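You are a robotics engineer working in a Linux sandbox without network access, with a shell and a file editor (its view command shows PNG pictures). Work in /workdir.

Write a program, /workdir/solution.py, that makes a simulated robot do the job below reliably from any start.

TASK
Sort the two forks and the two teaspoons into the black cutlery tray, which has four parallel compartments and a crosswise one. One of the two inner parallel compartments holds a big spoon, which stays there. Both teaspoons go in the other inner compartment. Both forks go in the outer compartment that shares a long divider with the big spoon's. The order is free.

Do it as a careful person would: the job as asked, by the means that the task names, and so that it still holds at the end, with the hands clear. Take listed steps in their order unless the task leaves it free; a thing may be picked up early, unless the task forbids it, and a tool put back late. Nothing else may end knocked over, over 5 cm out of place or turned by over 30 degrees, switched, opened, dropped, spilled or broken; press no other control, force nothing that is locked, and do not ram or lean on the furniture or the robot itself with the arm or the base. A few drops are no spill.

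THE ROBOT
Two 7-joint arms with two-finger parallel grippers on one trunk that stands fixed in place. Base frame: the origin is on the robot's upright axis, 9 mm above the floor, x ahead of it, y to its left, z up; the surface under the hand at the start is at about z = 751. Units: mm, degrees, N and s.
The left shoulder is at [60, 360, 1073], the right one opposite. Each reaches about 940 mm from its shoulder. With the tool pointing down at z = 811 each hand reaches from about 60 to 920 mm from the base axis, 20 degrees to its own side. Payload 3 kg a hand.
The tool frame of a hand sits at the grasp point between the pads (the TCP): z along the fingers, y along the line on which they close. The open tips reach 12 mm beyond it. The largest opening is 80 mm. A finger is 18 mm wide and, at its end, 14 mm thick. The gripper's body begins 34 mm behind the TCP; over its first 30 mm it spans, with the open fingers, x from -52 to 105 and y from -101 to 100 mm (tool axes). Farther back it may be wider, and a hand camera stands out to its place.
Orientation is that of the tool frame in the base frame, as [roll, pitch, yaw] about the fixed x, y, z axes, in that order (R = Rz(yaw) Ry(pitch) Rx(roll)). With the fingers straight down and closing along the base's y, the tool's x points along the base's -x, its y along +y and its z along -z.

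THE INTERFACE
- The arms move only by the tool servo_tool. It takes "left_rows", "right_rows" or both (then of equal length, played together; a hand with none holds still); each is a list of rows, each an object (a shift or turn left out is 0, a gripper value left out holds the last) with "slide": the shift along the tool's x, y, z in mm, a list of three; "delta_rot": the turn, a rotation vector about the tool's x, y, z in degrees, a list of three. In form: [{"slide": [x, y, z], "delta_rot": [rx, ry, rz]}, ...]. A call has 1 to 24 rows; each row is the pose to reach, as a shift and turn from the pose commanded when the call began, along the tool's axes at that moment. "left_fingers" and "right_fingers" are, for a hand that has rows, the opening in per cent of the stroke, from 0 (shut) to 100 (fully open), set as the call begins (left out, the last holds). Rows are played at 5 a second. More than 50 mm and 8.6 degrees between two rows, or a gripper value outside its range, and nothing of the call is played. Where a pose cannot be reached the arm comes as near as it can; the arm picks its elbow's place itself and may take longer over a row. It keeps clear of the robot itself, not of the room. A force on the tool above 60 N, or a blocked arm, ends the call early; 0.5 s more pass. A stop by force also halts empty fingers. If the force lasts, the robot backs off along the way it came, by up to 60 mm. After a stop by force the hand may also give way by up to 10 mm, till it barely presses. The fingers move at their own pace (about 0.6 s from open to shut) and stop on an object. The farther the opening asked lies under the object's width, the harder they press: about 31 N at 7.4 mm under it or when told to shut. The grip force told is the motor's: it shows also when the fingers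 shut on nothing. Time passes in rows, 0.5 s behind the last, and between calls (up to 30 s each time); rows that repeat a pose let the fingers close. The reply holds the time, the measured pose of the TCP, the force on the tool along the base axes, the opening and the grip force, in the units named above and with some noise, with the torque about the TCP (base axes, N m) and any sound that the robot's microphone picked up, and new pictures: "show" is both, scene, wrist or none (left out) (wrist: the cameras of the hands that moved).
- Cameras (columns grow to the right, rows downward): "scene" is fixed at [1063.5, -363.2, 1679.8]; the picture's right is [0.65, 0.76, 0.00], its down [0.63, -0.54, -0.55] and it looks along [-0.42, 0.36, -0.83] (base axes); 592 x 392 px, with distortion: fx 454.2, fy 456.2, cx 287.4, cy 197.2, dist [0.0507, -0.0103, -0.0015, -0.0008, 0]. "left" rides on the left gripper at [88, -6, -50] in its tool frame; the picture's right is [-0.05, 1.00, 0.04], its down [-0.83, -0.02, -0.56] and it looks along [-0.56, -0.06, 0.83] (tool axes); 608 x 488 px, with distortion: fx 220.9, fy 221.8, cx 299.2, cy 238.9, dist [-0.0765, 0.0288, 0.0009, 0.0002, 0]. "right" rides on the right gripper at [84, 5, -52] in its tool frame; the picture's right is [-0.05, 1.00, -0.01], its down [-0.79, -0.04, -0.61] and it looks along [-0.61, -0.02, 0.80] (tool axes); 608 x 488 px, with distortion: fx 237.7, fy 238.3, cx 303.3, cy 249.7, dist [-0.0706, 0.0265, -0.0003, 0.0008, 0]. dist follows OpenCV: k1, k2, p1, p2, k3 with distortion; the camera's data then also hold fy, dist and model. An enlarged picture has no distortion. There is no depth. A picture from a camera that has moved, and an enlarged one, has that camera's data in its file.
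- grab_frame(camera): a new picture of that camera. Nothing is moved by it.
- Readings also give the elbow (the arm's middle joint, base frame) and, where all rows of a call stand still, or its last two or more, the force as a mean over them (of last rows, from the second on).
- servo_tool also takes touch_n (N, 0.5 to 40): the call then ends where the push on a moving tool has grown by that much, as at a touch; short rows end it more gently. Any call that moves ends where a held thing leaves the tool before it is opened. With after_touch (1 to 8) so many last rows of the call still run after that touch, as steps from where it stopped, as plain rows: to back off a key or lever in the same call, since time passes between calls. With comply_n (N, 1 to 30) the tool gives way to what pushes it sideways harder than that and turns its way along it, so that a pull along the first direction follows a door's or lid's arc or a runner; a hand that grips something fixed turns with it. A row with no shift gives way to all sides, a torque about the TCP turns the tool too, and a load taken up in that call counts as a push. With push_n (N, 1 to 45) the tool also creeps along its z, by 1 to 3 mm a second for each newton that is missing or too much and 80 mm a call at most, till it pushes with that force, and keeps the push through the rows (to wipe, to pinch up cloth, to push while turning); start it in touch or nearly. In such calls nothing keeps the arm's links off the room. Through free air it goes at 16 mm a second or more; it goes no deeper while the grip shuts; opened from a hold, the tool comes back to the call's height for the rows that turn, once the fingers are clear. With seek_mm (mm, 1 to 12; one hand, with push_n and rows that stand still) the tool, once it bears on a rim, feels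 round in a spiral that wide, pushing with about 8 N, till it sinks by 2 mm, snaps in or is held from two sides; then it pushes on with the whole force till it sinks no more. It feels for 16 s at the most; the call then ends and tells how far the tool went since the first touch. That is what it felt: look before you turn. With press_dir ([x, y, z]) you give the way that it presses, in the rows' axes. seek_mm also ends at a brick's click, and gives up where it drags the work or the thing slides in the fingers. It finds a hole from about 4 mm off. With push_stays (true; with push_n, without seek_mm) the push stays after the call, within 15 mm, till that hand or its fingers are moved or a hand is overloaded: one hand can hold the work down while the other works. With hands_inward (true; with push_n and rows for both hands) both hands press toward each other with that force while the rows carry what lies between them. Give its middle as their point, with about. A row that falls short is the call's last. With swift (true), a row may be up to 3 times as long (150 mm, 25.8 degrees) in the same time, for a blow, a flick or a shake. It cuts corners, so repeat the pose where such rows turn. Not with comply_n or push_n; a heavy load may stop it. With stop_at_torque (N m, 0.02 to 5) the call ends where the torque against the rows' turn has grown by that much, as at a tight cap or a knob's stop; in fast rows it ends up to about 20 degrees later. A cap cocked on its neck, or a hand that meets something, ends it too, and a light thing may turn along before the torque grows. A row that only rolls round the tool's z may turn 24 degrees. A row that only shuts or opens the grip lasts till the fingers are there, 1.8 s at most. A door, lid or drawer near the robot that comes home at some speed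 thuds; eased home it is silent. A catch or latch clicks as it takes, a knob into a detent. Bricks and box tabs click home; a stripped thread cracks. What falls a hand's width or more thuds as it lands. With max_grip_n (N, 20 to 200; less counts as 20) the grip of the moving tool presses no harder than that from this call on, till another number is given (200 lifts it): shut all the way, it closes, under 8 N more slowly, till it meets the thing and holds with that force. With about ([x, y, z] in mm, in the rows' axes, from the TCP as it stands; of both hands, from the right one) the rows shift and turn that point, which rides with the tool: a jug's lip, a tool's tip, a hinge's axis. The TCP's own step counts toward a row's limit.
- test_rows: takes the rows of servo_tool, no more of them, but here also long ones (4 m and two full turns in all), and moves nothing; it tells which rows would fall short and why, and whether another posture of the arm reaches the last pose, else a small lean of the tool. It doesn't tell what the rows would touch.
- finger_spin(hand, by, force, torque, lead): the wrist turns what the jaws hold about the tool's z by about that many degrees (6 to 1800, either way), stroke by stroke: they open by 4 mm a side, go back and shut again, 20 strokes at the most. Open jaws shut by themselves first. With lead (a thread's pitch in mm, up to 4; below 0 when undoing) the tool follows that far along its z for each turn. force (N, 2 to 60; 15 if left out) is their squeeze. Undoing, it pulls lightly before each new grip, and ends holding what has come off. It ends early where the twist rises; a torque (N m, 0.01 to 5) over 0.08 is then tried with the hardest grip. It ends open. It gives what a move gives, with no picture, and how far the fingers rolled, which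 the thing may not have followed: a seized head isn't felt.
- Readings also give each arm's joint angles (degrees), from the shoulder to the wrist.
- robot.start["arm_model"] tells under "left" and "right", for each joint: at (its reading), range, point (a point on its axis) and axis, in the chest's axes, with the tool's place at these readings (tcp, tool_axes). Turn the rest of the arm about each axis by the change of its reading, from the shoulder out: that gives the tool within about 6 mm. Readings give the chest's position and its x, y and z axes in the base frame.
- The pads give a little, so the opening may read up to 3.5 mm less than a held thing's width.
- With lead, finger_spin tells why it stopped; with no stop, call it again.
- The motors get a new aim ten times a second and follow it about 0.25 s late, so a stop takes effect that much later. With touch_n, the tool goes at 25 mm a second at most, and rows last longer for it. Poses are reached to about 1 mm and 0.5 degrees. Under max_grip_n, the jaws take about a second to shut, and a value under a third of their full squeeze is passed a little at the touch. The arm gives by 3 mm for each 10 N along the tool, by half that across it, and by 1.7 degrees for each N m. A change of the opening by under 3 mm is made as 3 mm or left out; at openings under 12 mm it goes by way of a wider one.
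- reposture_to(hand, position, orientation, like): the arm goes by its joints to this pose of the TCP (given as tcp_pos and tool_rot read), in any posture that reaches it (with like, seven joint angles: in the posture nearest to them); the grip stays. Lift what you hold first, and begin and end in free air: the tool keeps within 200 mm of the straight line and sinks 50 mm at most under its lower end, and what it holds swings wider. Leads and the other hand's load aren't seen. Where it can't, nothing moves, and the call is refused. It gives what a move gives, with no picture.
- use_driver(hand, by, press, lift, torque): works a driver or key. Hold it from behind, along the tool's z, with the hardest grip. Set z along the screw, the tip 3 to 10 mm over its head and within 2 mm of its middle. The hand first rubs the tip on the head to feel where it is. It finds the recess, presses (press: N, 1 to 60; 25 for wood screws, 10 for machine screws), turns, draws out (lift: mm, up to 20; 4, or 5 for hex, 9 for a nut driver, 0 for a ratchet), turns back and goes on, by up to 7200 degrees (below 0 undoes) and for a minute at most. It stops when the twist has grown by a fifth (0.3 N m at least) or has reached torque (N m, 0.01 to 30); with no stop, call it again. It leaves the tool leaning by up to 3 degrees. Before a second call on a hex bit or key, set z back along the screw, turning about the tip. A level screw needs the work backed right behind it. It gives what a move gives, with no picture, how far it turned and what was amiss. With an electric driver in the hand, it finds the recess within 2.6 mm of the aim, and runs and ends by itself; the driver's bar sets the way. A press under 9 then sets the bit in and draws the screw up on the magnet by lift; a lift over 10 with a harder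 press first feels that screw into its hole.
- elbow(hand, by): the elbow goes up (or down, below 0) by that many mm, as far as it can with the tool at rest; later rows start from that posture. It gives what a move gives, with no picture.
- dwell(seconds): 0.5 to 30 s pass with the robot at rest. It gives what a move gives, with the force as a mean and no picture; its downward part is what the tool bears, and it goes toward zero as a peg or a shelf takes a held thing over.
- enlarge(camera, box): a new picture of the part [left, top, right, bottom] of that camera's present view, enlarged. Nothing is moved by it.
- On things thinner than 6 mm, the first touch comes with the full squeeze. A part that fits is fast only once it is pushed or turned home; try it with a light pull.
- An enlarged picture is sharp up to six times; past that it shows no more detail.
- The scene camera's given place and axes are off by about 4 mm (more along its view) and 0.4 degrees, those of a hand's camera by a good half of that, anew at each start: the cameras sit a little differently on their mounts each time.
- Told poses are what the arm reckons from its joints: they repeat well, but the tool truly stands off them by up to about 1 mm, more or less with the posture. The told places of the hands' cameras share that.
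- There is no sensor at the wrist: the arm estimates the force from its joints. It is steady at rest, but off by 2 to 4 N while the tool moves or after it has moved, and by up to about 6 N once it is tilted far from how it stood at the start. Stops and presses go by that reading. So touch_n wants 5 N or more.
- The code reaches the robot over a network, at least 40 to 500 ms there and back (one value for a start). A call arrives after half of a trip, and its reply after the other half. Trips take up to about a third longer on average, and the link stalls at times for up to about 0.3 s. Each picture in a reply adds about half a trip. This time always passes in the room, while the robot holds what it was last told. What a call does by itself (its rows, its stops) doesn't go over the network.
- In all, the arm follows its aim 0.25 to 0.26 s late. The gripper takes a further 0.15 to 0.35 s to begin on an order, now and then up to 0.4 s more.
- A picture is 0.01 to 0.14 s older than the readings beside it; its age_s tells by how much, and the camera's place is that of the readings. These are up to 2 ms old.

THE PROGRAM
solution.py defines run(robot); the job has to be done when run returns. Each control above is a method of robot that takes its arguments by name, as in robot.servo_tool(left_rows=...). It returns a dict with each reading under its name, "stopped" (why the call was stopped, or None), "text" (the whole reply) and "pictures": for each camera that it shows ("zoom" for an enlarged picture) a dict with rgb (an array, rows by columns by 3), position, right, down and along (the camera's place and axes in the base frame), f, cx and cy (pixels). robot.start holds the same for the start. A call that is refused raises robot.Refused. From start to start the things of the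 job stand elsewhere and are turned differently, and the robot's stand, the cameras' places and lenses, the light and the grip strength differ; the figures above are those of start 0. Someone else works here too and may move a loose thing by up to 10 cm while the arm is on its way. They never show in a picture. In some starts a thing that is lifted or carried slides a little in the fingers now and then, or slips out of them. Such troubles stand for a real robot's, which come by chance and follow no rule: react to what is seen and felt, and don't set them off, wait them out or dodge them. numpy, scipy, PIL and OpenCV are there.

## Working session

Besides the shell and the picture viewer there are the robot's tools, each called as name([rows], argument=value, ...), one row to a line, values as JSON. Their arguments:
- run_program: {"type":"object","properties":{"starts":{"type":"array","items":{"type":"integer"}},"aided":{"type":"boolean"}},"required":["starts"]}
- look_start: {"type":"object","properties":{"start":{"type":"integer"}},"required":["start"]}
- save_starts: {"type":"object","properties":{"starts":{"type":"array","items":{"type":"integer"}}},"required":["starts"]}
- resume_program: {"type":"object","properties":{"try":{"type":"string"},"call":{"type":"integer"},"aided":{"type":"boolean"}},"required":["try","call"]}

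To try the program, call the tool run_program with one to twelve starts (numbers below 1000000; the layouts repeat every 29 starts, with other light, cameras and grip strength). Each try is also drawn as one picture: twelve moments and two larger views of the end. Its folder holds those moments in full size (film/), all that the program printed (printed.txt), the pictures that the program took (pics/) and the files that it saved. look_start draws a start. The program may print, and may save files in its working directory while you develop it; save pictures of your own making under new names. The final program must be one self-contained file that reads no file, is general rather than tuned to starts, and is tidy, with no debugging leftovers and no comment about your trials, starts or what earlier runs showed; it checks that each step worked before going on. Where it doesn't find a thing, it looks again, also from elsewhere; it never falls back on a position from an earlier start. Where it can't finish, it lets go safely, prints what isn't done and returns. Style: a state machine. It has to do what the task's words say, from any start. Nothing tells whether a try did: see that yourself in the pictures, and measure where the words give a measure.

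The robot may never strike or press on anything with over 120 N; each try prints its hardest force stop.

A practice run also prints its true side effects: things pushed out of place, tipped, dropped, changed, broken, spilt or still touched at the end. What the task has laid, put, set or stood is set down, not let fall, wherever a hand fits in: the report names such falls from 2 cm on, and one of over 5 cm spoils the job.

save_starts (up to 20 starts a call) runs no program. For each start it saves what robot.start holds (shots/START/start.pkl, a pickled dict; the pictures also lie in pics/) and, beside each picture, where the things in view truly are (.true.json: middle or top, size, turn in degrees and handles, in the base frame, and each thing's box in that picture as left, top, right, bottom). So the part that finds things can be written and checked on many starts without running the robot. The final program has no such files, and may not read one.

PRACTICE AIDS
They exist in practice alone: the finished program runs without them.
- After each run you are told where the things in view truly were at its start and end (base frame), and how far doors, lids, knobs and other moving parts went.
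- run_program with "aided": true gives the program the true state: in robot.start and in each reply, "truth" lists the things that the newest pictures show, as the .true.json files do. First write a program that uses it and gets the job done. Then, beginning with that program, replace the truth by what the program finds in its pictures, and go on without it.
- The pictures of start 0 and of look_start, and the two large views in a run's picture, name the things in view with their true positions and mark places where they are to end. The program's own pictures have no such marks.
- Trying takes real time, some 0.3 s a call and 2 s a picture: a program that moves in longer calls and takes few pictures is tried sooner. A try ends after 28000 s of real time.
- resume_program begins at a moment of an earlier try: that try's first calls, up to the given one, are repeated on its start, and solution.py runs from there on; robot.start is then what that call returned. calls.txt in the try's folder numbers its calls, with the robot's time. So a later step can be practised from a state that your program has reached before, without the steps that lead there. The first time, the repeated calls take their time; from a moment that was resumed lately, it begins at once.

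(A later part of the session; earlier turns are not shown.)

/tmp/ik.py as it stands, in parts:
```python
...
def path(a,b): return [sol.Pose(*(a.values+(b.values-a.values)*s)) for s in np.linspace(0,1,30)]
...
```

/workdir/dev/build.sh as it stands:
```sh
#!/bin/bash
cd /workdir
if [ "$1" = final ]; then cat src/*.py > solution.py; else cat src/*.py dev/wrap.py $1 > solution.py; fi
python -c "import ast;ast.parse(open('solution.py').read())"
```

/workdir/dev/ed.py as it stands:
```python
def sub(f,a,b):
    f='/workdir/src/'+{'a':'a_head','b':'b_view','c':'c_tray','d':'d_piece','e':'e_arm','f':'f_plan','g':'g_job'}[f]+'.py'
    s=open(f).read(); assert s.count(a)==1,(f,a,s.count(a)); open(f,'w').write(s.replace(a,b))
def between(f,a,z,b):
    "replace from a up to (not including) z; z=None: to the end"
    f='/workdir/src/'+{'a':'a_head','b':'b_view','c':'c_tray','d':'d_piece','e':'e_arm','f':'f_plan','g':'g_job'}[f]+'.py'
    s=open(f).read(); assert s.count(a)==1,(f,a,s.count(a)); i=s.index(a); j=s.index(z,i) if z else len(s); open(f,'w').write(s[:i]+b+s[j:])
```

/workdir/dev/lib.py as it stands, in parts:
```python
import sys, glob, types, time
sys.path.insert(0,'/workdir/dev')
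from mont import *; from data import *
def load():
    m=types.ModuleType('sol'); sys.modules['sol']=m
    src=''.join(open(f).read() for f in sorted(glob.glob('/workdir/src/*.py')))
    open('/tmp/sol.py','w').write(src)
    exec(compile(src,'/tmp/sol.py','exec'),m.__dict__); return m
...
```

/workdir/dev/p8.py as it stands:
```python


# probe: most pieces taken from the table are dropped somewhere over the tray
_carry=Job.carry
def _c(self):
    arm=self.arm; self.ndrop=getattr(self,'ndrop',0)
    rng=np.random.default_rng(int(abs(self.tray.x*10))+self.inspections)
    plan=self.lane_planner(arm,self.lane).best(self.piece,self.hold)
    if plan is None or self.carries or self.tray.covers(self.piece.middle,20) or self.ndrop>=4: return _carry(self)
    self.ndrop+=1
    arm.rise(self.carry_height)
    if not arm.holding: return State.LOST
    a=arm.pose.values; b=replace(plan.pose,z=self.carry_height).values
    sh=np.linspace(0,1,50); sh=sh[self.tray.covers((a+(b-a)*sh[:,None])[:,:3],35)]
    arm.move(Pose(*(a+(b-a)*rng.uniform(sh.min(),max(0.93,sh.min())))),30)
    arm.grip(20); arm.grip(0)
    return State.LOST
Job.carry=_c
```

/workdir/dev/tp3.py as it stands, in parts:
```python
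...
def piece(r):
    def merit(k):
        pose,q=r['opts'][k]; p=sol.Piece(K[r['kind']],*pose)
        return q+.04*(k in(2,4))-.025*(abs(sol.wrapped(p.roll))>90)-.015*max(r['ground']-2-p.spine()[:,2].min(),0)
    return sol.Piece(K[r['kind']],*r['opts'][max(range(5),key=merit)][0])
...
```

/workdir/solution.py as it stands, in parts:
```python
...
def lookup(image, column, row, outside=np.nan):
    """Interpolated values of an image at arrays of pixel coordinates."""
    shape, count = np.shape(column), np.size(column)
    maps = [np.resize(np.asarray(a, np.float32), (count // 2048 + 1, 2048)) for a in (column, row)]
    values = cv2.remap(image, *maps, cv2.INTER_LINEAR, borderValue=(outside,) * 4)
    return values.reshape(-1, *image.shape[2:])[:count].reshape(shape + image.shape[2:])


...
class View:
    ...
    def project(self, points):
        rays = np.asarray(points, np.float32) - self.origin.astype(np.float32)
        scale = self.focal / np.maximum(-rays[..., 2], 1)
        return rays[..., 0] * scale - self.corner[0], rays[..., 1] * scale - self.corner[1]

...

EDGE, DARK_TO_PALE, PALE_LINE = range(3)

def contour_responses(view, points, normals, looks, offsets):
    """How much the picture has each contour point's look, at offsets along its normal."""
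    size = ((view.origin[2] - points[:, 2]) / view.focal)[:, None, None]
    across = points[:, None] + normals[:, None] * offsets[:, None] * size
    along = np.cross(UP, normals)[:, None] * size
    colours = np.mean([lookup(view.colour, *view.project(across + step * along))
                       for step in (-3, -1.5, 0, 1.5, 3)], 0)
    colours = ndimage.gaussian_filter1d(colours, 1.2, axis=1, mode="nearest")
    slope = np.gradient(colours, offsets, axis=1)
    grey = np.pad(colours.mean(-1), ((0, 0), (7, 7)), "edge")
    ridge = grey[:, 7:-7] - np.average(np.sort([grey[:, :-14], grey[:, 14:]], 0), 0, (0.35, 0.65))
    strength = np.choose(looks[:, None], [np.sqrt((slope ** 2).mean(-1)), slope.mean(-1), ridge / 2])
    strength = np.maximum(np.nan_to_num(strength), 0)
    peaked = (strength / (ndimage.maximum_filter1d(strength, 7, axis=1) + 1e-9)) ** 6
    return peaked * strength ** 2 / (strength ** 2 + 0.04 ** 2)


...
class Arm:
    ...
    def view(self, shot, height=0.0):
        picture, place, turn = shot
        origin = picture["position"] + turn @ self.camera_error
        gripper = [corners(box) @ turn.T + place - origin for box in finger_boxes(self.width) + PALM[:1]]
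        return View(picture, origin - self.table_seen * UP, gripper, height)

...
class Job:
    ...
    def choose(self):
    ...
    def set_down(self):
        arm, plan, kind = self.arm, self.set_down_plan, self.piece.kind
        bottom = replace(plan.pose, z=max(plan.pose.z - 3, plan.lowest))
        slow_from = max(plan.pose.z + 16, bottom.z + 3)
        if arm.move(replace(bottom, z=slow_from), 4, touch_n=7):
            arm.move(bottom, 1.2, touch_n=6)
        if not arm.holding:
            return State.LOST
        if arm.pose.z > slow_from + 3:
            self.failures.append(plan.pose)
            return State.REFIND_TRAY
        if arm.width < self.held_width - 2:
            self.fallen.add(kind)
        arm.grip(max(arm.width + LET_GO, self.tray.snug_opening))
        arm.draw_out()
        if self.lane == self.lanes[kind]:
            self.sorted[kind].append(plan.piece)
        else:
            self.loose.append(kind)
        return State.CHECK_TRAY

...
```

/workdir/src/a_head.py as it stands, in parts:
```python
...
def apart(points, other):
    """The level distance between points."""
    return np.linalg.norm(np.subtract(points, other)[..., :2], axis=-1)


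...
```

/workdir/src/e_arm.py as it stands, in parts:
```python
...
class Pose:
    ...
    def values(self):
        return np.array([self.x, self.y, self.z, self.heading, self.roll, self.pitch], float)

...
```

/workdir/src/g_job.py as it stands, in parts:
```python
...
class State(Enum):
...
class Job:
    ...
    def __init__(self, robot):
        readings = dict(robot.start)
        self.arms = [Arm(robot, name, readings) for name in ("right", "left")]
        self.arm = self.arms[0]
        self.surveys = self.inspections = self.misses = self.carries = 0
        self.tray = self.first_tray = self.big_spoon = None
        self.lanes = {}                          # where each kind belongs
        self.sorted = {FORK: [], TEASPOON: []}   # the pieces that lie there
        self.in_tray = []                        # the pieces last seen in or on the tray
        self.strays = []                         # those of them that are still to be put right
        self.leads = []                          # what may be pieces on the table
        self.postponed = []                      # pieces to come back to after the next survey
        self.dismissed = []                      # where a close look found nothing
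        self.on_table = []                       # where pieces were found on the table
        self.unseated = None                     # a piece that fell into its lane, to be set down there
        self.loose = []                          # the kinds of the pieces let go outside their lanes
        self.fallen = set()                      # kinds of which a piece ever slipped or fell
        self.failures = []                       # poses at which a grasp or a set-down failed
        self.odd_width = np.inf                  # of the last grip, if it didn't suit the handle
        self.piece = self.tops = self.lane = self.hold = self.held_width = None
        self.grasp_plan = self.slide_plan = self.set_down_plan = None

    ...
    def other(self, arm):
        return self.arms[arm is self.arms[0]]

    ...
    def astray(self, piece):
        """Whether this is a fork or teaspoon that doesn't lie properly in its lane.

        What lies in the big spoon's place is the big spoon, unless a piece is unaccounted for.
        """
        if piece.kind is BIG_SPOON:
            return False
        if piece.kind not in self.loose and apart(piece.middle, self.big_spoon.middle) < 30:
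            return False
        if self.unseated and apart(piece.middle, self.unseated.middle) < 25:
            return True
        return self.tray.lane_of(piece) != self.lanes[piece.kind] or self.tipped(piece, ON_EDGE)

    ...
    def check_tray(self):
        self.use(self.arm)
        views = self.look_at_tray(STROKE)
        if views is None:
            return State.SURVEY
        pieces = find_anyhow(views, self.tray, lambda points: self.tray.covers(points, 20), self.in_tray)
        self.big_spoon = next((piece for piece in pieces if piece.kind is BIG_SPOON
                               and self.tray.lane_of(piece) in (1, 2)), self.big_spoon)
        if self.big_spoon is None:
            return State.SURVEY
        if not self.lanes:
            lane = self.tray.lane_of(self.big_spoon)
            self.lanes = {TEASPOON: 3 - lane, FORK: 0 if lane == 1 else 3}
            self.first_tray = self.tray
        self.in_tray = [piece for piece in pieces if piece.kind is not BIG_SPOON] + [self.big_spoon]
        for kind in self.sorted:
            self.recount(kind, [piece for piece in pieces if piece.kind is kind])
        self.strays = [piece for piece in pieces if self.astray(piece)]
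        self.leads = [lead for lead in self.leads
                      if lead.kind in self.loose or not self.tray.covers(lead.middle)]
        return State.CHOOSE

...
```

```bash
cd /workdir && cat > dev/audit.py <<'E'
"near misses in recorded runs"
import sys,pickle,glob,re,numpy as np
for d in sorted(sum([glob.glob('/workdir/runs/'+a) for a in sys.argv[1:]],[])):
    L=pickle.load(open(d+'/log.pkl','rb')); txt=open(d+'/trace.txt').read(); tr=txt.split('\n'); M=L['marks']
    def state(i): return [s for n,s in M if n<=i][-1]
    F=[(np.linalg.norm(rep[h+'_ft_force']),i) for i,(n,kw,rep) in enumerate(L['calls']) for h in('left','right') if h+'_ft_force' in rep]
    f,i=max(F)
    stops=[f"{i}{state(i)[:5]}:{rep['stopped'].split(': ')[-1][4:14]}" for i,(n,kw,rep) in enumerate(L['calls']) if rep.get('stopped') and kw.get('touch_n')!=6]
    snd=[(i,rep['sound']) for i,(n,kw,rep) in enumerate(L['calls']) if rep.get('sound')]
    q=[l.split(' q')[1][2:4] for l in tr if ' INSPECT ' in l and ' q' in l]
    big=re.findall(r'big\([^)]* q0\.(\d\d)',txt)[:1]
    cost=[round(float(x)) for x in re.findall(r'PLAN . c([\d.]+)',txt)]
    felt=[float(x) for x in re.findall(r'felt-seen (\S+)',txt)]
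    sd=[M[k+1][0]-n for k,(n,s) in enumerate(M) if s=='SET_DOWN']
    print(d.split('_start')[-1],f'F{f:.0f}@{state(i)[:5]}','q',*q,'big',*big,'cost',*cost,'felt',min(felt),max(felt),'sd',max(sd),'rep',txt.count('REPOSTURE'),*stops,*snd)
E
python dev/audit.py '015_*' '019_*' '021_*'
```

```text
58 F4@SURVE q 68 63 61 55 63 big 71 cost 1 3 3 3 2 felt -1.1 -0.4 sd 4 rep 0
60 F7@SLIDE q 62 66 63 62 61 61 big 70 cost 3 1 0 1 9 felt -0.6 -0.0 sd 4 rep 0 91CARRY:held thing
62 F8@SLIDE q 68 70 61 59 58 big 68 cost 2 3 4 6 felt -2.2 -1.7 sd 4 rep 0
64 F3@INSPE q 60 59 57 57 62 59 62 big 80 cost 20 20 1 11 1 1 20 felt -1.5 0.0 sd 4 rep 0 83CARRY:held thing 135CARRY:held thing
70 F4@SET_D q 62 74 56 61 58 74 big 80 cost 2 6 0 1 1 6 felt -0.8 0.0 sd 4 rep 0
72 F6@SET_D q 59 58 57 59 big 69 cost 0 2 1 1 felt -1.1 -0.7 sd 4 rep 0
73 F7@SLIDE q 59 49 55 58 51 68 56 52 60 61 big 65 cost 0 4 11 2 2 2 3 2 2 felt -1.8 0.0 sd 4 rep 0 52CARRY:held thing 69SET_D:held thing 107CARRY:held thing 219CARRY:held thing
26 F6@CHECK q 65 64 63 63 62 60 56 60 big 73 cost 7 2 4 4 2 2 2 2 felt -0.4 0.2 sd 6 rep 0 79CARRY:held thing 148CARRY:held thing 162CARRY:held thing
27 F5@CHECK q 63 61 62 64 60 61 big 75 cost 4 5 5 3 1 8 felt -0.6 0.3 sd 6 rep 0 133CARRY:held thing
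28 F4@GRASP q 64 56 56 59 big 62 cost 0 1 3 2 felt -1.3 0.1 sd 6 rep 0
56 F6@CHECK q 56 62 61 57 58 big 72 cost 5 3 1 5 5 felt -0.9 -0.6 sd 6 rep 0
57 F3@CHECK q 63 61 58 59 58 big 71 cost 3 3 1 3 2 felt -0.2 0.9 sd 6 rep 0
69 F4@SET_D q 62 54 67 67 66 big 64 cost 1 0 2 1 2 felt -0.8 0.7 sd 6 rep 0
47 F5@CARRY q 61 63 64 58 big 66 cost 5 4 2 3 felt -0.3 1.5 sd 6 rep 0
48 F6@SET_D q 67 52 66 60 60 big 72 cost 2 1 2 2 1 felt -0.8 0.6 sd 6 rep 0
49 F4@INSPE q 64 63 54 56 big 68 cost 4 12 2 1 felt -1.7 0.8 sd 6 rep 0
50 F5@SET_D q 71 65 60 56 61 big 74 cost 1 1 2 2 2 felt -2.4 -0.2 sd 6 rep 0
51 F3@SET_D q 67 71 65 52 53 big 67 cost 6 1 1 4 6 felt -0.3 0.9 sd 6 rep 0 65CARRY:held thing
52 F6@SET_D q 58 60 65 60 54 big 66 cost 4 2 2 0 15 felt 0.0 0.7 sd 6 rep 0
53 F6@SET_D q 77 63 61 59 big 67 cost 1 2 2 3 felt -0.7 0.0 sd 6 rep 0
54 F3@CHECK q 61 53 58 60 58 big 61 cost 3 3 2 2 3 felt -0.9 1.0 sd 6 rep 0 101CARRY:held thing
```

```bash
cd /workdir && dev/build.sh dev/p8.py
```

```text
(no output)
```

run_program(starts=[37,55,57,48,53,85], aided=true)

```text
start 37: the program ran to its end; ended at 1146 s after 452 calls; force stops 0; side effects: teaspoon was dropped, not set down; picture: runs/022_start37/film.png
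truly, at the start (base frame, mm): fork middle [701.0, 321.0, 770.0], turned 1.0 degrees; cutlery tray top [758.0, -23.0, 762.0], turned 98.0 degrees; fork middle [676.0, 458.0, 770.0], turned 153.0 degrees; teaspoon middle [739.0, -184.0, 766.0], turned 17.0 degrees; cutlery tray top [739.0, 117.0, 762.0], turned 98.0 degrees; teaspoon middle [784.0, -432.0, 766.0], turned -121.0 degrees; cutlery tray middle [713.0, 78.0, 782.0], turned 98.0 degrees; spoon middle [749.0, 47.0, 771.0], turned -172.0 degrees; black caviar jar lid middle [890.0, -289.0, 763.0], turned -141.0 degrees
truly, at the end (base frame, mm): fork middle [757.0, -23.0, 778.0], turned 21.0 degrees; cutlery tray top [758.0, -23.0, 762.0], turned 98.0 degrees; fork middle [749.0, -19.0, 771.0], turned -178.0 degrees; teaspoon middle [733.0, 48.0, 769.0], turned 11.0 degrees; cutlery tray top [739.0, 117.0, 762.0], turned 98.0 degrees; teaspoon middle [710.0, 114.0, 769.0], turned -175.0 degrees; bowl of chopped egg middle [864.0, 558.0, 795.0], turned -58.0 degrees
Not done: 1 fork(s) not laid in the right compartment.
Not done: 1 teaspoon(s) not laid in the right compartment.
ST iagi iagc<LOST>T i iagc<LOST>T i<PUT_OFF> iagc<LOST>T iagiagcdT i<SLIDE>T i<PUT_OFF> iagc<LOST>T i<SLIDE>iagcdT i ST i ST i i ST i i ST i i i i i SF

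start 55: the program ran to its end; ended at 1724 s after 604 calls; force stops 0; side effects: teaspoon tipped; teaspoon was dropped, not set down; picture: runs/022_start55/film.png
truly, at the start (base frame, mm): fork middle [674.0, 299.0, 764.0], turned 160.0 degrees; cutlery tray top [647.0, -87.0, 757.0], turned 83.0 degrees; fork middle [703.0, 571.0, 764.0], turned -133.0 degrees; teaspoon middle [667.0, -200.0, 759.0], turned -171.0 degrees; cutlery tray top [663.0, 40.0, 757.0], turned 83.0 degrees; teaspoon middle [763.0, -383.0, 759.0], turned -88.0 degrees; red caviar jar lid middle [786.0, -235.0, 757.0], turned -114.0 degrees; spoon middle [655.0, -24.0, 765.0], turned 173.0 degrees; bowl of chopped crab stick middle [855.0, 359.0, 789.0], turned -80.0 degrees; cutlery tray middle [624.0, 12.0, 778.0], turned 83.0 degrees; black caviar jar lid middle [831.0, -318.0, 757.0], turned -99.0 degrees; opened jar of red caviar middle [896.0, -230.0, 779.0], turned -68.0 degrees; opened jar of black caviar middle [928.0, -318.0, 779.0], turned -133.0 degrees; bowl of chopped egg middle [855.0, 613.0, 789.0], turned -102.0 degrees
truly, at the end (base frame, mm): fork middle [648.0, -83.0, 773.0], turned 171.0 degrees; cutlery tray top [648.0, -83.0, 757.0], turned 83.0 degrees; fork middle [652.0, -83.0, 768.0], turned 173.0 degrees; teaspoon middle [673.0, -105.0, 763.0], turned 173.0 degrees; cutlery tray top [663.0, 43.0, 757.0], turned 83.0 degrees; teaspoon middle [662.0, 45.0, 764.0], turned -2.0 degrees; layered salad portion middle [959.0, -9.0, 768.0]; spoon middle [656.0, -20.0, 765.0], turned 173.0 degrees; cutlery tray middle [624.0, 16.0, 778.0], turned 83.0 degrees; large square mould middle [954.0, 107.0, 778.0], turned -85.0 degrees; layered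 salad portion middle [956.0, 107.0, 768.0]; red caviar jar lid middle [786.0, -235.0, 757.0], turned -114.0 degrees; opened jar of red caviar middle [896.0, -230.0, 779.0], turned -68.0 degrees; glass board middle [1011.0, 62.0, 755.0], turned -88.0 degrees; black caviar jar lid middle [831.0, -318.0, 757.0], turned -99.0 degrees; opened jar of black caviar middle [928.0, -318.0, 779.0], turned -133.0 degrees
CUT
ST iagc<LOST>T i<SLIDE>T iagiagiagiagiagi<PUT_OFF> iagiag<TURN_OVER>cdT iagc<LOST>T i iagc<LOST>T i<SLIDE>iagc<LOST>T i<SLIDE>i<SLIDE>iagcdT i i iagcdT ST i i i ST i i i i ST i i i i ST i i i i

start 57: the program ran to its end; ended at 844 s after 327 calls; force stops 0; side effects: none; picture: runs/022_start57/film.png
truly, at the start (base frame, mm): fork middle [656.0, 286.0, 767.0], turned 179.0 degrees; cutlery tray top [767.0, 23.0, 759.0], turned 178.0 degrees; fork middle [657.0, 432.0, 767.0], turned 1.0 degrees; teaspoon middle [575.0, -292.0, 762.0], turned -106.0 degrees; cutlery tray top [639.0, 28.0, 759.0], turned 178.0 degrees; teaspoon middle [769.0, -521.0, 762.0], turned -116.0 degrees; cutlery tray middle [670.0, -8.0, 780.0], turned 178.0 degrees; spoon middle [703.0, 25.0, 768.0], turned -92.0 degrees; bowl of chopped crab stick middle [894.0, 332.0, 792.0], turned -104.0 degrees; black caviar jar lid middle [793.0, -336.0, 760.0], turned -119.0 degrees
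truly, at the end (base frame, mm): fork middle [768.0, 36.0, 775.0], turned 87.0 degrees; cutlery tray top [765.0, 23.0, 759.0], turned 178.0 degrees; fork middle [771.0, 37.0, 771.0], turned 90.0 degrees; teaspoon middle [637.0, 28.0, 766.0], turned -95.0 degrees; cutlery tray top [638.0, 27.0, 759.0], turned 178.0 degrees; teaspoon middle [655.0, -27.0, 766.0], turned -96.0 degrees; black caviar jar lid middle [793.0, -336.0, 760.0], turned -119.0 degrees
ST iagc<LOST>T i<SLIDE>T iagcdT iagc<LOST>T i<SLIDE>T iagcdT iagc<LOST>T i<SLIDE>T iagcdT ST iagc<LOST>T i i ST i F

start 48: the program ran to its end; ended at 514 s after 232 calls; force stops 0; side effects: none; picture: runs/022_start48/film.png
truly, at the start (base frame, mm): fork middle [671.0, 290.0, 776.0], turned -1.0 degrees; cutlery tray top [643.0, 141.0, 769.0], turned -90.0 degrees; fork middle [597.0, 455.0, 776.0], turned -64.0 degrees; teaspoon middle [720.0, -204.0, 773.0], turned 88.0 degrees; cutlery tray top [642.0, 7.0, 769.0], turned -90.0 degrees; teaspoon middle [752.0, -355.0, 773.0], turned 149.0 degrees; spoon middle [642.0, 74.0, 778.0], turned 0.0 degrees; cutlery tray middle [676.0, 40.0, 789.0], turned -90.0 degrees; bowl of chopped crab stick middle [910.0, 356.0, 802.0], turned -60.0 degrees; red caviar jar lid middle [804.0, -222.0, 770.0], turned -129.0 degrees; bowl of chopped egg middle [829.0, 577.0, 802.0], turned -75.0 degrees
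truly, at the end (base frame, mm): fork middle [643.0, 140.0, 783.0], turned 0.0 degrees; cutlery tray top [643.0, 139.0, 769.0], turned -90.0 degrees; fork middle [643.0, 141.0, 779.0], turned 0.0 degrees; teaspoon middle [639.0, 2.0, 776.0], turned -1.0 degrees; cutlery tray top [642.0, 5.0, 769.0], turned -90.0 degrees; teaspoon middle [641.0, -6.0, 778.0], turned 3.0 degrees
ST iagc<LOST> iagc<LOST> iagc<LOST>T i<SLIDE>T iagcdT iagc<LOST>T iagcdT iagcdT iagcdT F

start 53: the program ran to its end; ended at 586 s after 254 calls; force stops 0; side effects: none; picture: runs/022_start53/film.png
truly, at the start (base frame, mm): fork middle [686.0, 359.0, 777.0], turned -179.0 degrees; cutlery tray top [690.0, 202.0, 770.0], turned -88.0 degrees; fork middle [587.0, 574.0, 777.0], turned -32.0 degrees; teaspoon middle [719.0, -126.0, 773.0], turned -24.0 degrees; cutlery tray top [695.0, 71.0, 770.0], turned -88.0 degrees; teaspoon middle [655.0, -313.0, 773.0], turned 128.0 degrees; spoon middle [693.0, 137.0, 779.0], turned 2.0 degrees; cutlery tray middle [724.0, 105.0, 790.0], turned -88.0 degrees; bowl of chopped egg middle [823.0, 597.0, 802.0], turned -126.0 degrees; bowl of chopped crab stick middle [917.0, 400.0, 802.0], turned -132.0 degrees
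truly, at the end (base frame, mm): fork middle [691.0, 202.0, 785.0], turned 2.0 degrees; cutlery tray top [690.0, 202.0, 770.0], turned -88.0 degrees; fork middle [691.0, 202.0, 781.0], turned 3.0 degrees; teaspoon middle [696.0, 71.0, 777.0], turned 5.0 degrees; cutlery tray top [695.0, 71.0, 770.0], turned -88.0 degrees; teaspoon middle [698.0, 65.0, 779.0], turned 8.0 degrees; bowl of chopped egg middle [823.0, 597.0, 802.0], turned -126.0 degrees
ST iagc<LOST>T i<SLIDE>T iagcdT iagc<LOST>T iagcdT iagc<LOST>T iagcdT iagc<LOST>T iagcdT F

start 85: the program ran to its end; ended at 508 s after 254 calls; force stops 0; side effects: none; picture: runs/022_start85/film.png
truly, at the start (base frame, mm): fork middle [638.0, 361.0, 772.0], turned 15.0 degrees; cutlery tray top [813.0, 104.0, 765.0], turned 176.0 degrees; fork middle [569.0, 518.0, 772.0], turned -31.0 degrees; teaspoon middle [701.0, -182.0, 768.0], turned 155.0 degrees; cutlery tray top [685.0, 112.0, 765.0], turned 176.0 degrees; teaspoon middle [766.0, -404.0, 768.0], turned -102.0 degrees; cutlery tray middle [715.0, 79.0, 786.0], turned 176.0 degrees; spoon middle [749.0, 108.0, 774.0], turned -94.0 degrees; black caviar jar lid middle [814.0, -249.0, 765.0], turned -75.0 degrees; bowl of chopped crab stick middle [877.0, 397.0, 797.0], turned -49.0 degrees; red caviar jar lid middle [860.0, -173.0, 765.0], turned -84.0 degrees; opened jar of red caviar middle [965.0, -155.0, 788.0], turned -96.0 degrees; large square mould middle [981.0, 154.0, 786.0], turned -81.0 degrees; layered salad portion middle [982.0, 154.0, 777.0]
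truly, at the end (base frame, mm): fork middle [814.0, 108.0, 776.0], turned 88.0 degrees; cutlery tray top [811.0, 104.0, 765.0], turned 176.0 degrees; fork middle [810.0, 108.0, 780.0], turned 87.0 degrees; teaspoon middle [681.0, 95.0, 772.0], turned -95.0 degrees; cutlery tray top [683.0, 112.0, 765.0], turned 176.0 degrees; teaspoon middle [680.0, 95.0, 776.0], turned -99.0 degrees
ST iagc<LOST>T i<SLIDE>T iagc<LOST>T iagcdT iagc<LOST> iagc<LOST>T iagc<LOST> iagcdT iagcdT iagiagcdT F
```

```bash
cd /workdir && cat > /tmp/ed5.py <<'E'
import sys; sys.path.insert(0,'/workdir/dev')
from ed import *
sub('b','EDGE, DARK_TO_PALE, PALE_LINE = range(3)','DARK_TO_PALE, PALE_LINE = range(2)  # the looks of a contour')
sub('b','''    colours = np.mean([lookup(view.colour, *view.project(across + step * along))
                       for step in (-3, -1.5, 0, 1.5, 3)], 0)
    colours = ndimage.gaussian_filter1d(colours, 1.2, axis=1, mode="nearest")
    slope = np.gradient(colours, offsets, axis=1)
    grey = np.pad(colours.mean(-1), ((0, 0), (7, 7)), "edge")
    ridge = grey[:, 7:-7] - np.average(np.sort([grey[:, :-14], grey[:, 14:]], 0), 0, (0.35, 0.65))
    strength = np.choose(looks[:, None], [np.sqrt((slope ** 2).mean(-1)), slope.mean(-1), ridge / 2])
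''','''    grey = np.mean([lookup(view.grey, *view.project(across + step * along))
                    for step in (-3, -1.5, 0, 1.5, 3)], 0)
    grey = ndimage.gaussian_filter1d(grey, 1.2, axis=1, mode="nearest")
    padded = np.pad(grey, ((0, 0), (7, 7)), "edge")
    ridge = grey - np.average(np.sort([padded[:, :-14], padded[:, 14:]], 0), 0, (0.35, 0.65))
    strength = np.choose(looks[:, None], [np.gradient(grey, offsets, axis=1), ridge / 2])
''')
sub('g','''        if arm.width < self.held_width - 2:
''','''        if arm.width < self.held_width - 2:  # it has rolled in the fingers, and may come to lie face down
''')
E
python /tmp/ed5.py && dev/build.sh final && cp solution.py dev/final_v2.py && awk 'length>110' solution.py; grep -n "truth\|open(\|pickle\|TODO\|debug\|print(" solution.py; wc -l solution.py
```

```text
1034:            print(f"A move of the {self.name} arm was refused: {refusal}")
1375:def way_into_the_open(arm, piece, tray, tops, on_table):
1702:        shift = way_into_the_open(self.arm, self.piece, self.tray, self.tops, self.on_table)
1893:                print(f"Not done: {left} {kind.name}(s) not laid in the right compartment.")
1901 solution.py
```

run_program(starts=[116,117,118,119,120,121,122,144])

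```text
start 116: the program ran to its end; ended at 362 s after 176 calls; force stops 0; side effects: none; picture: runs/023_start116/film.png
truly, at the start (base frame, mm): fork middle [700.0, 213.0, 763.0], turned -174.0 degrees; cutlery tray top [647.0, 58.0, 755.0], turned -92.0 degrees; fork middle [730.0, 486.0, 763.0], turned -14.0 degrees; teaspoon middle [719.0, -264.0, 758.0], turned -176.0 degrees; cutlery tray top [643.0, -88.0, 755.0], turned -92.0 degrees; teaspoon middle [592.0, -408.0, 758.0], turned 138.0 degrees; cutlery tray middle [679.0, -53.0, 777.0], turned -92.0 degrees; spoon middle [645.0, -15.0, 764.0], turned -2.0 degrees; black caviar jar lid middle [761.0, -419.0, 756.0], turned -49.0 degrees; red caviar jar lid middle [841.0, -327.0, 756.0], turned -145.0 degrees
truly, at the end (base frame, mm): fork middle [646.0, 59.0, 771.0], turned -1.0 degrees; cutlery tray top [647.0, 58.0, 755.0], turned -92.0 degrees; fork middle [644.0, 55.0, 767.0], turned -1.0 degrees; teaspoon middle [645.0, -86.0, 766.0], turned -1.0 degrees; cutlery tray top [643.0, -88.0, 755.0], turned -92.0 degrees; teaspoon middle [644.0, -87.0, 763.0], turned -3.0 degrees; black caviar jar lid middle [761.0, -419.0, 756.0], turned -49.0 degrees

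start 117: the program ran to its end; ended at 305 s after 144 calls; force stops 0; side effects: none; picture: runs/023_start117/film.png
truly, at the start (base frame, mm): fork middle [654.0, 214.0, 767.0], turned -8.0 degrees; cutlery tray top [533.0, -90.0, 760.0], turned 1.0 degrees; fork middle [669.0, 333.0, 767.0], turned -129.0 degrees; teaspoon middle [641.0, -408.0, 762.0], turned 128.0 degrees; cutlery tray top [674.0, -89.0, 760.0], turned 1.0 degrees; teaspoon middle [474.0, -451.0, 762.0], turned 97.0 degrees; spoon middle [604.0, -89.0, 768.0], turned 91.0 degrees; cutlery tray middle [639.0, -55.0, 782.0], turned 1.0 degrees; black caviar jar lid middle [739.0, -413.0, 760.0], turned -88.0 degrees; red caviar jar lid middle [767.0, -324.0, 760.0], turned -96.0 degrees; opened jar of black caviar middle [810.0, -469.0, 782.0], turned -141.0 degrees; bowl of chopped crab stick middle [879.0, 266.0, 792.0], turned -109.0 degrees
truly, at the end (base frame, mm): fork middle [531.0, -90.0, 771.0], turned 91.0 degrees; cutlery tray top [533.0, -90.0, 760.0], turned 0.0 degrees; fork middle [530.0, -90.0, 775.0], turned 90.0 degrees; teaspoon middle [681.0, -89.0, 769.0], turned -94.0 degrees; cutlery tray top [674.0, -89.0, 760.0], turned 0.0 degrees; teaspoon middle [674.0, -87.0, 767.0], turned -90.0 degrees; black caviar jar lid middle [739.0, -413.0, 760.0], turned -88.0 degrees; opened jar of black caviar middle [810.0, -469.0, 782.0], turned -141.0 degrees; red caviar jar lid middle [767.0, -324.0, 760.0], turned -96.0 degrees

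start 118: the program ran to its end; ended at 369 s after 151 calls; force stops 0; side effects: none; picture: runs/023_start118/film.png
truly, at the start (base frame, mm): fork middle [610.0, 256.0, 776.0], turned -169.0 degrees; cutlery tray top [705.0, -87.0, 770.0], turned 86.0 degrees; fork middle [762.0, 391.0, 776.0], turned -118.0 degrees; teaspoon middle [669.0, -227.0, 773.0], turned -131.0 degrees; cutlery tray top [714.0, 59.0, 770.0], turned 86.0 degrees; teaspoon middle [559.0, -309.0, 773.0], turned -123.0 degrees; spoon middle [710.0, -14.0, 779.0], turned 176.0 degrees; red caviar jar lid middle [732.0, -265.0, 771.0], turned -120.0 degrees; cutlery tray middle [677.0, 24.0, 790.0], turned 86.0 degrees; bowl of chopped crab stick middle [844.0, 332.0, 803.0], turned -140.0 degrees
truly, at the end (base frame, mm): fork middle [688.0, -89.0, 780.0], turned 177.0 degrees; cutlery tray top [705.0, -87.0, 770.0], turned 86.0 degrees; fork middle [687.0, -85.0, 784.0], turned 178.0 degrees; teaspoon middle [706.0, 64.0, 781.0], turned 174.0 degrees; cutlery tray top [714.0, 59.0, 770.0], turned 86.0 degrees; teaspoon middle [707.0, 63.0, 777.0], turned 176.0 degrees; black caviar jar lid middle [803.0, -435.0, 771.0], turned -115.0 degrees; red caviar jar lid middle [732.0, -265.0, 771.0], turned -120.0 degrees

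start 119: the program ran to its end; ended at 352 s after 156 calls; force stops 0; side effects: none; picture: runs/023_start119/film.png
truly, at the start (base frame, mm): fork middle [777.0, 272.0, 769.0], turned -22.0 degrees; cutlery tray top [742.0, -69.0, 763.0], turned 80.0 degrees; fork middle [763.0, 526.0, 769.0], turned -58.0 degrees; teaspoon middle [707.0, -202.0, 766.0], turned -107.0 degrees; cutlery tray top [765.0, 64.0, 763.0], turned 80.0 degrees; teaspoon middle [637.0, -369.0, 766.0], turned -161.0 degrees; spoon middle [753.0, -2.0, 772.0], turned 170.0 degrees; cutlery tray middle [728.0, 36.0, 783.0], turned 80.0 degrees; red caviar jar lid middle [845.0, -192.0, 764.0], turned -128.0 degrees
truly, at the end (base frame, mm): fork middle [733.0, -67.0, 773.0], turned -9.0 degrees; cutlery tray top [742.0, -68.0, 763.0], turned 80.0 degrees; fork middle [731.0, -68.0, 777.0], turned -10.0 degrees; teaspoon middle [734.0, 69.0, 774.0], turned 176.0 degrees; cutlery tray top [765.0, 65.0, 763.0], turned 80.0 degrees; teaspoon middle [734.0, 68.0, 770.0], turned 170.0 degrees

start 120: the program ran to its end; ended at 400 s after 173 calls; force stops 0; side effects: none; picture: runs/023_start120/film.png
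truly, at the start (base frame, mm): fork middle [729.0, 298.0, 778.0], turned -36.0 degrees; cutlery tray top [747.0, -77.0, 771.0], turned 82.0 degrees; fork middle [829.0, 530.0, 778.0], turned -106.0 degrees; teaspoon middle [735.0, -361.0, 774.0], turned 165.0 degrees; cutlery tray top [767.0, 61.0, 771.0], turned 82.0 degrees; teaspoon middle [748.0, -472.0, 774.0], turned -157.0 degrees; cutlery tray middle [727.0, 32.0, 792.0], turned 82.0 degrees; spoon middle [757.0, -8.0, 779.0], turned 172.0 degrees; red caviar jar lid middle [855.0, -249.0, 771.0], turned -69.0 degrees
truly, at the end (base frame, mm): fork middle [727.0, -76.0, 786.0], turned 172.0 degrees; cutlery tray top [748.0, -78.0, 771.0], turned 82.0 degrees; fork middle [728.0, -72.0, 782.0], turned 174.0 degrees; teaspoon middle [725.0, 70.0, 780.0], turned 172.0 degrees; cutlery tray top [767.0, 61.0, 771.0], turned 82.0 degrees; teaspoon middle [725.0, 63.0, 778.0], turned 169.0 degrees

start 121: the program ran to its end; ended at 833 s after 379 calls; force stops 0; side effects: none; picture: runs/023_start121/film.png
truly, at the start (base frame, mm): fork middle [619.0, 386.0, 767.0], turned -152.0 degrees; cutlery tray top [553.0, 92.0, 761.0], turned -7.0 degrees; fork middle [534.0, 612.0, 767.0], turned 108.0 degrees; teaspoon middle [656.0, -184.0, 764.0], turned 24.0 degrees; cutlery tray top [691.0, 75.0, 761.0], turned -7.0 degrees; teaspoon middle [636.0, -459.0, 764.0], turned -100.0 degrees; spoon middle [622.0, 84.0, 770.0], turned 83.0 degrees; cutlery tray middle [660.0, 111.0, 783.0], turned -7.0 degrees; red caviar jar lid middle [800.0, -192.0, 761.0], turned -141.0 degrees; black caviar jar lid middle [823.0, -328.0, 761.0], turned -132.0 degrees; opened jar of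 red caviar middle [892.0, -180.0, 784.0], turned -142.0 degrees; bowl of chopped crab stick middle [883.0, 397.0, 793.0], turned -63.0 degrees
truly, at the end (base frame, mm): fork middle [552.0, 91.0, 775.0], turned 83.0 degrees; cutlery tray top [553.0, 92.0, 761.0], turned -7.0 degrees; fork middle [553.0, 93.0, 771.0], turned 82.0 degrees; teaspoon middle [691.0, 78.0, 768.0], turned -98.0 degrees; cutlery tray top [691.0, 75.0, 761.0], turned -7.0 degrees; teaspoon middle [693.0, 77.0, 771.0], turned -97.0 degrees; bowl of chopped egg middle [843.0, 547.0, 793.0], turned -109.0 degrees
Not done: 1 fork(s) not laid in the right compartment.

start 122: the program ran to its end; ended at 313 s after 138 calls; force stops 0; side effects: none; picture: runs/023_start122/film.png
truly, at the start (base frame, mm): fork middle [740.0, 250.0, 762.0], turned 1.0 degrees; cutlery tray top [810.0, -34.0, 755.0], turned 176.0 degrees; fork middle [670.0, 351.0, 762.0], turned -159.0 degrees; teaspoon middle [761.0, -371.0, 758.0], turned 104.0 degrees; cutlery tray top [666.0, -25.0, 755.0], turned 176.0 degrees; teaspoon middle [658.0, -551.0, 758.0], turned -123.0 degrees; cutlery tray middle [700.0, -60.0, 777.0], turned 176.0 degrees; spoon middle [738.0, -29.0, 764.0], turned -94.0 degrees; red caviar jar lid middle [864.0, -333.0, 756.0], turned -44.0 degrees
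truly, at the end (base frame, mm): fork middle [812.0, -17.0, 767.0], turned -93.0 degrees; cutlery tray top [808.0, -33.0, 755.0], turned 177.0 degrees; fork middle [816.0, -15.0, 771.0], turned -95.0 degrees; teaspoon middle [668.0, -27.0, 764.0], turned -96.0 degrees; cutlery tray top [664.0, -25.0, 755.0], turned 177.0 degrees; teaspoon middle [662.0, -25.0, 762.0], turned -93.0 degrees

start 144: the program ran to its end; ended at 443 s after 197 calls; force stops 0; side effects: none; picture: runs/023_start144/film.png
truly, at the start (base frame, mm): fork middle [656.0, 286.0, 767.0], turned 179.0 degrees; cutlery tray top [767.0, 23.0, 759.0], turned 178.0 degrees; fork middle [657.0, 432.0, 767.0], turned 1.0 degrees; teaspoon middle [576.0, -292.0, 762.0], turned -106.0 degrees; cutlery tray top [639.0, 28.0, 759.0], turned 178.0 degrees; teaspoon middle [769.0, -521.0, 762.0], turned -116.0 degrees; black caviar jar lid middle [793.0, -336.0, 760.0], turned -119.0 degrees; cutlery tray middle [670.0, -7.0, 780.0], turned 178.0 degrees; spoon middle [703.0, 25.0, 768.0], turned -92.0 degrees; red caviar jar lid middle [856.0, -226.0, 760.0], turned -73.0 degrees; opened jar of black caviar middle [894.0, -396.0, 782.0], turned -162.0 degrees
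truly, at the end (base frame, mm): fork middle [765.0, 39.0, 773.0], turned 82.0 degrees; cutlery tray top [765.0, 23.0, 759.0], turned 178.0 degrees; fork middle [770.0, 37.0, 771.0], turned 90.0 degrees; teaspoon middle [635.0, 29.0, 766.0], turned -94.0 degrees; cutlery tray top [638.0, 28.0, 759.0], turned 178.0 degrees; teaspoon middle [633.0, 28.0, 770.0], turned -96.0 degrees; black caviar jar lid middle [793.0, -336.0, 760.0], turned -119.0 degrees
```

View /workdir/runs/023_start121/film.png

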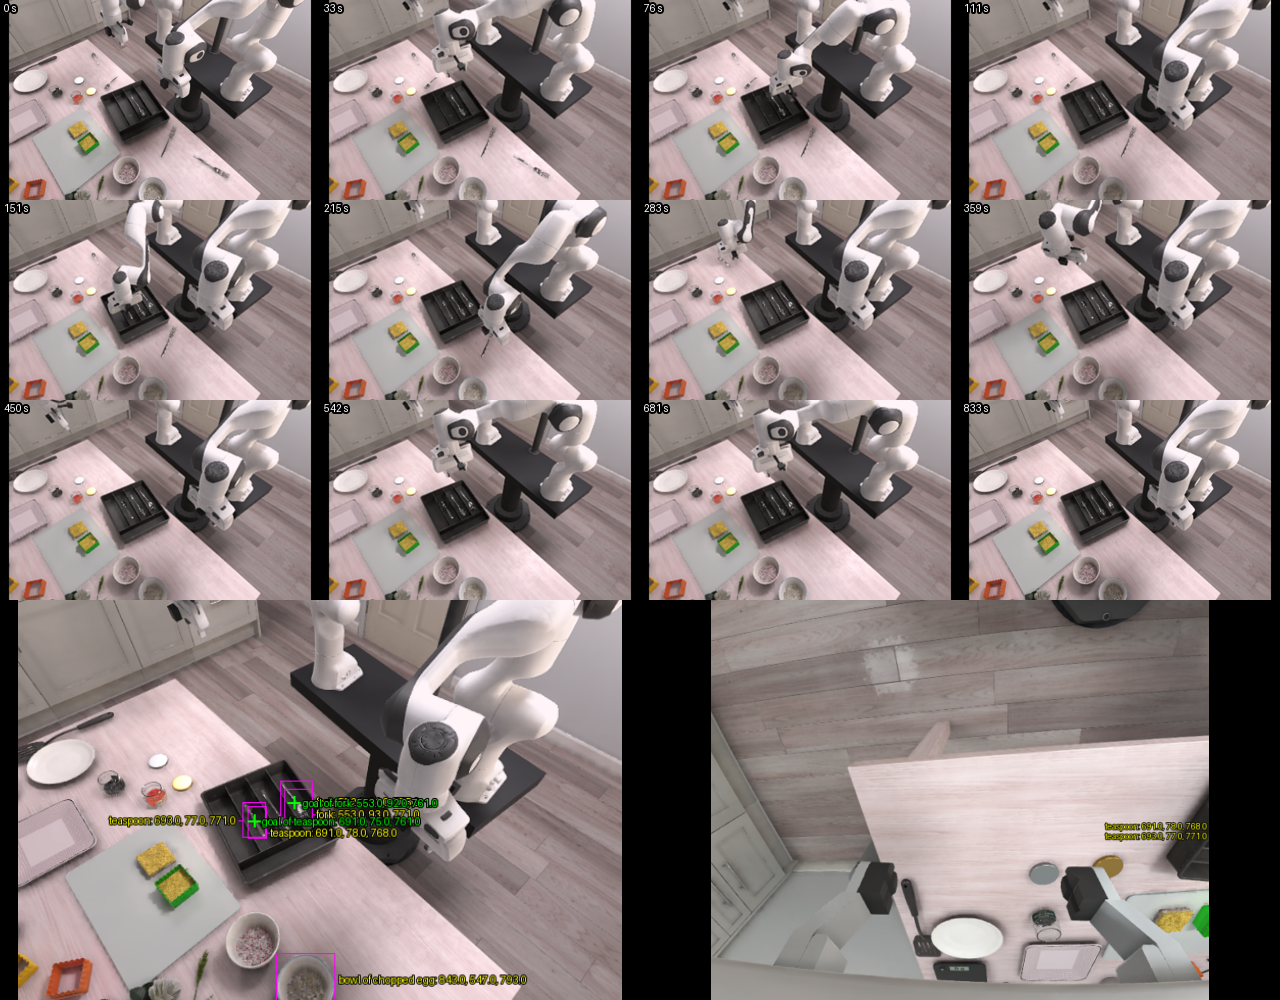

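```bash
cd /workdir && dev/build.sh && awk '{printf "%s", substr($4,1,1)}' runs/023_start121/calls.txt; echo
```

```text
ssgsgsgsgsgsgsgsgsgesgesgesgesgssssssgsssssssgesgessgesgessgssssssgsssssssgesgesssgesgesgesgessgssssssgsssssssgesgessgesgesgsssssssssgesgesgssssssgsssssssgesgessgsgsgsgsgsgsgsgsgsgsgsgsgesgesssgesgessgsgsgsgsgsgsgsgsgsgsgsgsgesgessgesgesgsgsgsgsgsgsgsgsgesgesgesgesgesgesgesgesssgesgessgesgessgsgsgsgsgsgsgsgsgsgsgsgsgesgesgesgesgesrssgesgesgesssgesgesgesgesgesgesssgesgessgesges
```

run_program(starts=[121], aided=true)

```text
start 121: the program ran to its end; ended at 840 s after 382 calls; force stops 0; side effects: none; picture: runs/024_start121/film.png
truly, at the start (base frame, mm): fork middle [619.0, 386.0, 767.0], turned -152.0 degrees; cutlery tray top [553.0, 92.0, 761.0], turned -7.0 degrees; fork middle [534.0, 612.0, 767.0], turned 108.0 degrees; teaspoon middle [656.0, -184.0, 764.0], turned 24.0 degrees; cutlery tray top [691.0, 75.0, 761.0], turned -7.0 degrees; teaspoon middle [636.0, -459.0, 764.0], turned -100.0 degrees; spoon middle [622.0, 84.0, 770.0], turned 83.0 degrees; cutlery tray middle [660.0, 111.0, 783.0], turned -7.0 degrees; red caviar jar lid middle [800.0, -192.0, 761.0], turned -141.0 degrees; black caviar jar lid middle [823.0, -328.0, 761.0], turned -132.0 degrees; opened jar of red caviar middle [892.0, -180.0, 784.0], turned -142.0 degrees; bowl of chopped crab stick middle [883.0, 397.0, 793.0], turned -63.0 degrees
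truly, at the end (base frame, mm): fork middle [551.0, 90.0, 775.0], turned 81.0 degrees; cutlery tray top [553.0, 92.0, 761.0], turned -7.0 degrees; fork middle [552.0, 93.0, 771.0], turned 84.0 degrees; teaspoon middle [692.0, 76.0, 768.0], turned -94.0 degrees; cutlery tray top [691.0, 75.0, 761.0], turned -7.0 degrees; teaspoon middle [691.0, 75.0, 772.0], turned -97.0 degrees; bowl of chopped egg middle [843.0, 547.0, 793.0], turned -109.0 degrees
Not done: 1 fork(s) not laid in the right compartment.
ST iagcdT iagiagcdT i iagcdT iagcdT ST i ST i i ST i i i i i i ST i i i i i i i SF
```

```bash
cd /workdir && grep -B1 CHECK_TRAY runs/024_start121/trace.txt | grep -v "^--" | cut -c1-230 | sed -E 's/ [0-9.]+s >.*//' | head -14
```

```text
   found big(622,82,3 a83 s-0 r-1 L191 q0.67)
17 CHECK_TRAY l  tray 660.2 109.9 82.6 350.1 294.7 53.4 n[0, 0] (11s)
   found big(622,82,-0 a83 s-0 r-1 L193 q0.67) for(551,90,1 a83 s-0 r-0 L187 q0.62)
44 CHECK_TRAY l  tray 659.9 109.9 82.6 351.3 295.7 52.3 n[1, 0] (13s)
   found tea(693,75,5 a-92 s2 r36 L140 q0.60) big(622,83,7 a83 s-0 r1 L189 q0.50) tea(552,72,9 a81 s2 r2 L146 q0.41)
86 CHECK_TRAY r  tray 659.5 110.8 82.8 351.0 294.9 53.4 n[0, 1] (10s)
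   found big(622,82,2 a83 s0 r-1 L191 q0.68) tea(692,75,3 a-94 s1 r16 L139 q0.67) for(551,89,7 a81 s1 r-1 L186 q0.56)
122 CHECK_TRAY l  tray 660.0 110.0 82.6 350.8 295.2 52.8 n[1, 1] (13s)
   found tea(691,76,10 a-97 s2 r2 L140 q0.61) big(628,84,17 a79 s1 r-21 L185 q0.52) for(560,92,16 a92 s-14 r9 L178 q0.46)
149 CHECK_TRAY r  tray 659.5 110.8 82.8 350.0 294.0 54.3 n[1, 2] (10s)
   found tea(691,74,7 a-97 s0 r1 L139 q0.76) big(622,82,2 a83 s0 r-1 L191 q0.66) for(551,89,8 a81 s1 r-1 L186 q0.58)
180 CHECK_TRAY l  tray 659.7 110.1 82.6 349.9 294.6 52.9 n[1, 2] (12s)
   found tea(691,75,9 a-97 s-1 r1 L139 q0.75) big(622,83,3 a83 s0 r-1 L191 q0.66) for(552,89,10 a81 s0 r-1 L185 q0.55)
219 CHECK_TRAY l  tray 659.7 110.5 82.6 349.6 294.3 54.1 n[1, 2] (13s)
```

```bash
cd /workdir && cat > /tmp/ed6.py <<'E'
import sys; sys.path.insert(0,'/workdir/dev')
from ed import *
sub('g','''        What lies in the big spoon's place is the big spoon, unless a piece is unaccounted for.
''','''        What lies in the place of a piece of another kind is that piece, unless one is unaccounted for.
''')
sub('g','''        if piece.kind not in self.loose and apart(piece.middle, self.big_spoon.middle) < 30:
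            return False
''','''        places = [other.middle for other in itertools.chain([self.big_spoon], *self.sorted.values())
                  if other.kind is not piece.kind]
        if piece.kind not in self.loose and apart(places, piece.middle).min() < 30:
            return False
''')
sub('g','''        if self.big_spoon is None:
            return State.SURVEY
''','''        unseen = {kind for kind in self.sorted if self.sorted[kind]} - {piece.kind for piece in pieces}
        self.second_look = bool(unseen or self.big_spoon is None) and not self.second_look
        if self.second_look:
            self.arm = self.other(self.arm)
            return State.CHECK_TRAY
        if self.big_spoon is None:
            return State.SURVEY
''')
sub('g','''        self.leads = []                          # what may''','''        self.second_look = False                 # whether the other hand checks what one didn't see there
        self.leads = []                          # what may''')
E
python /tmp/ed6.py && dev/build.sh
```

```text
(no output)
```

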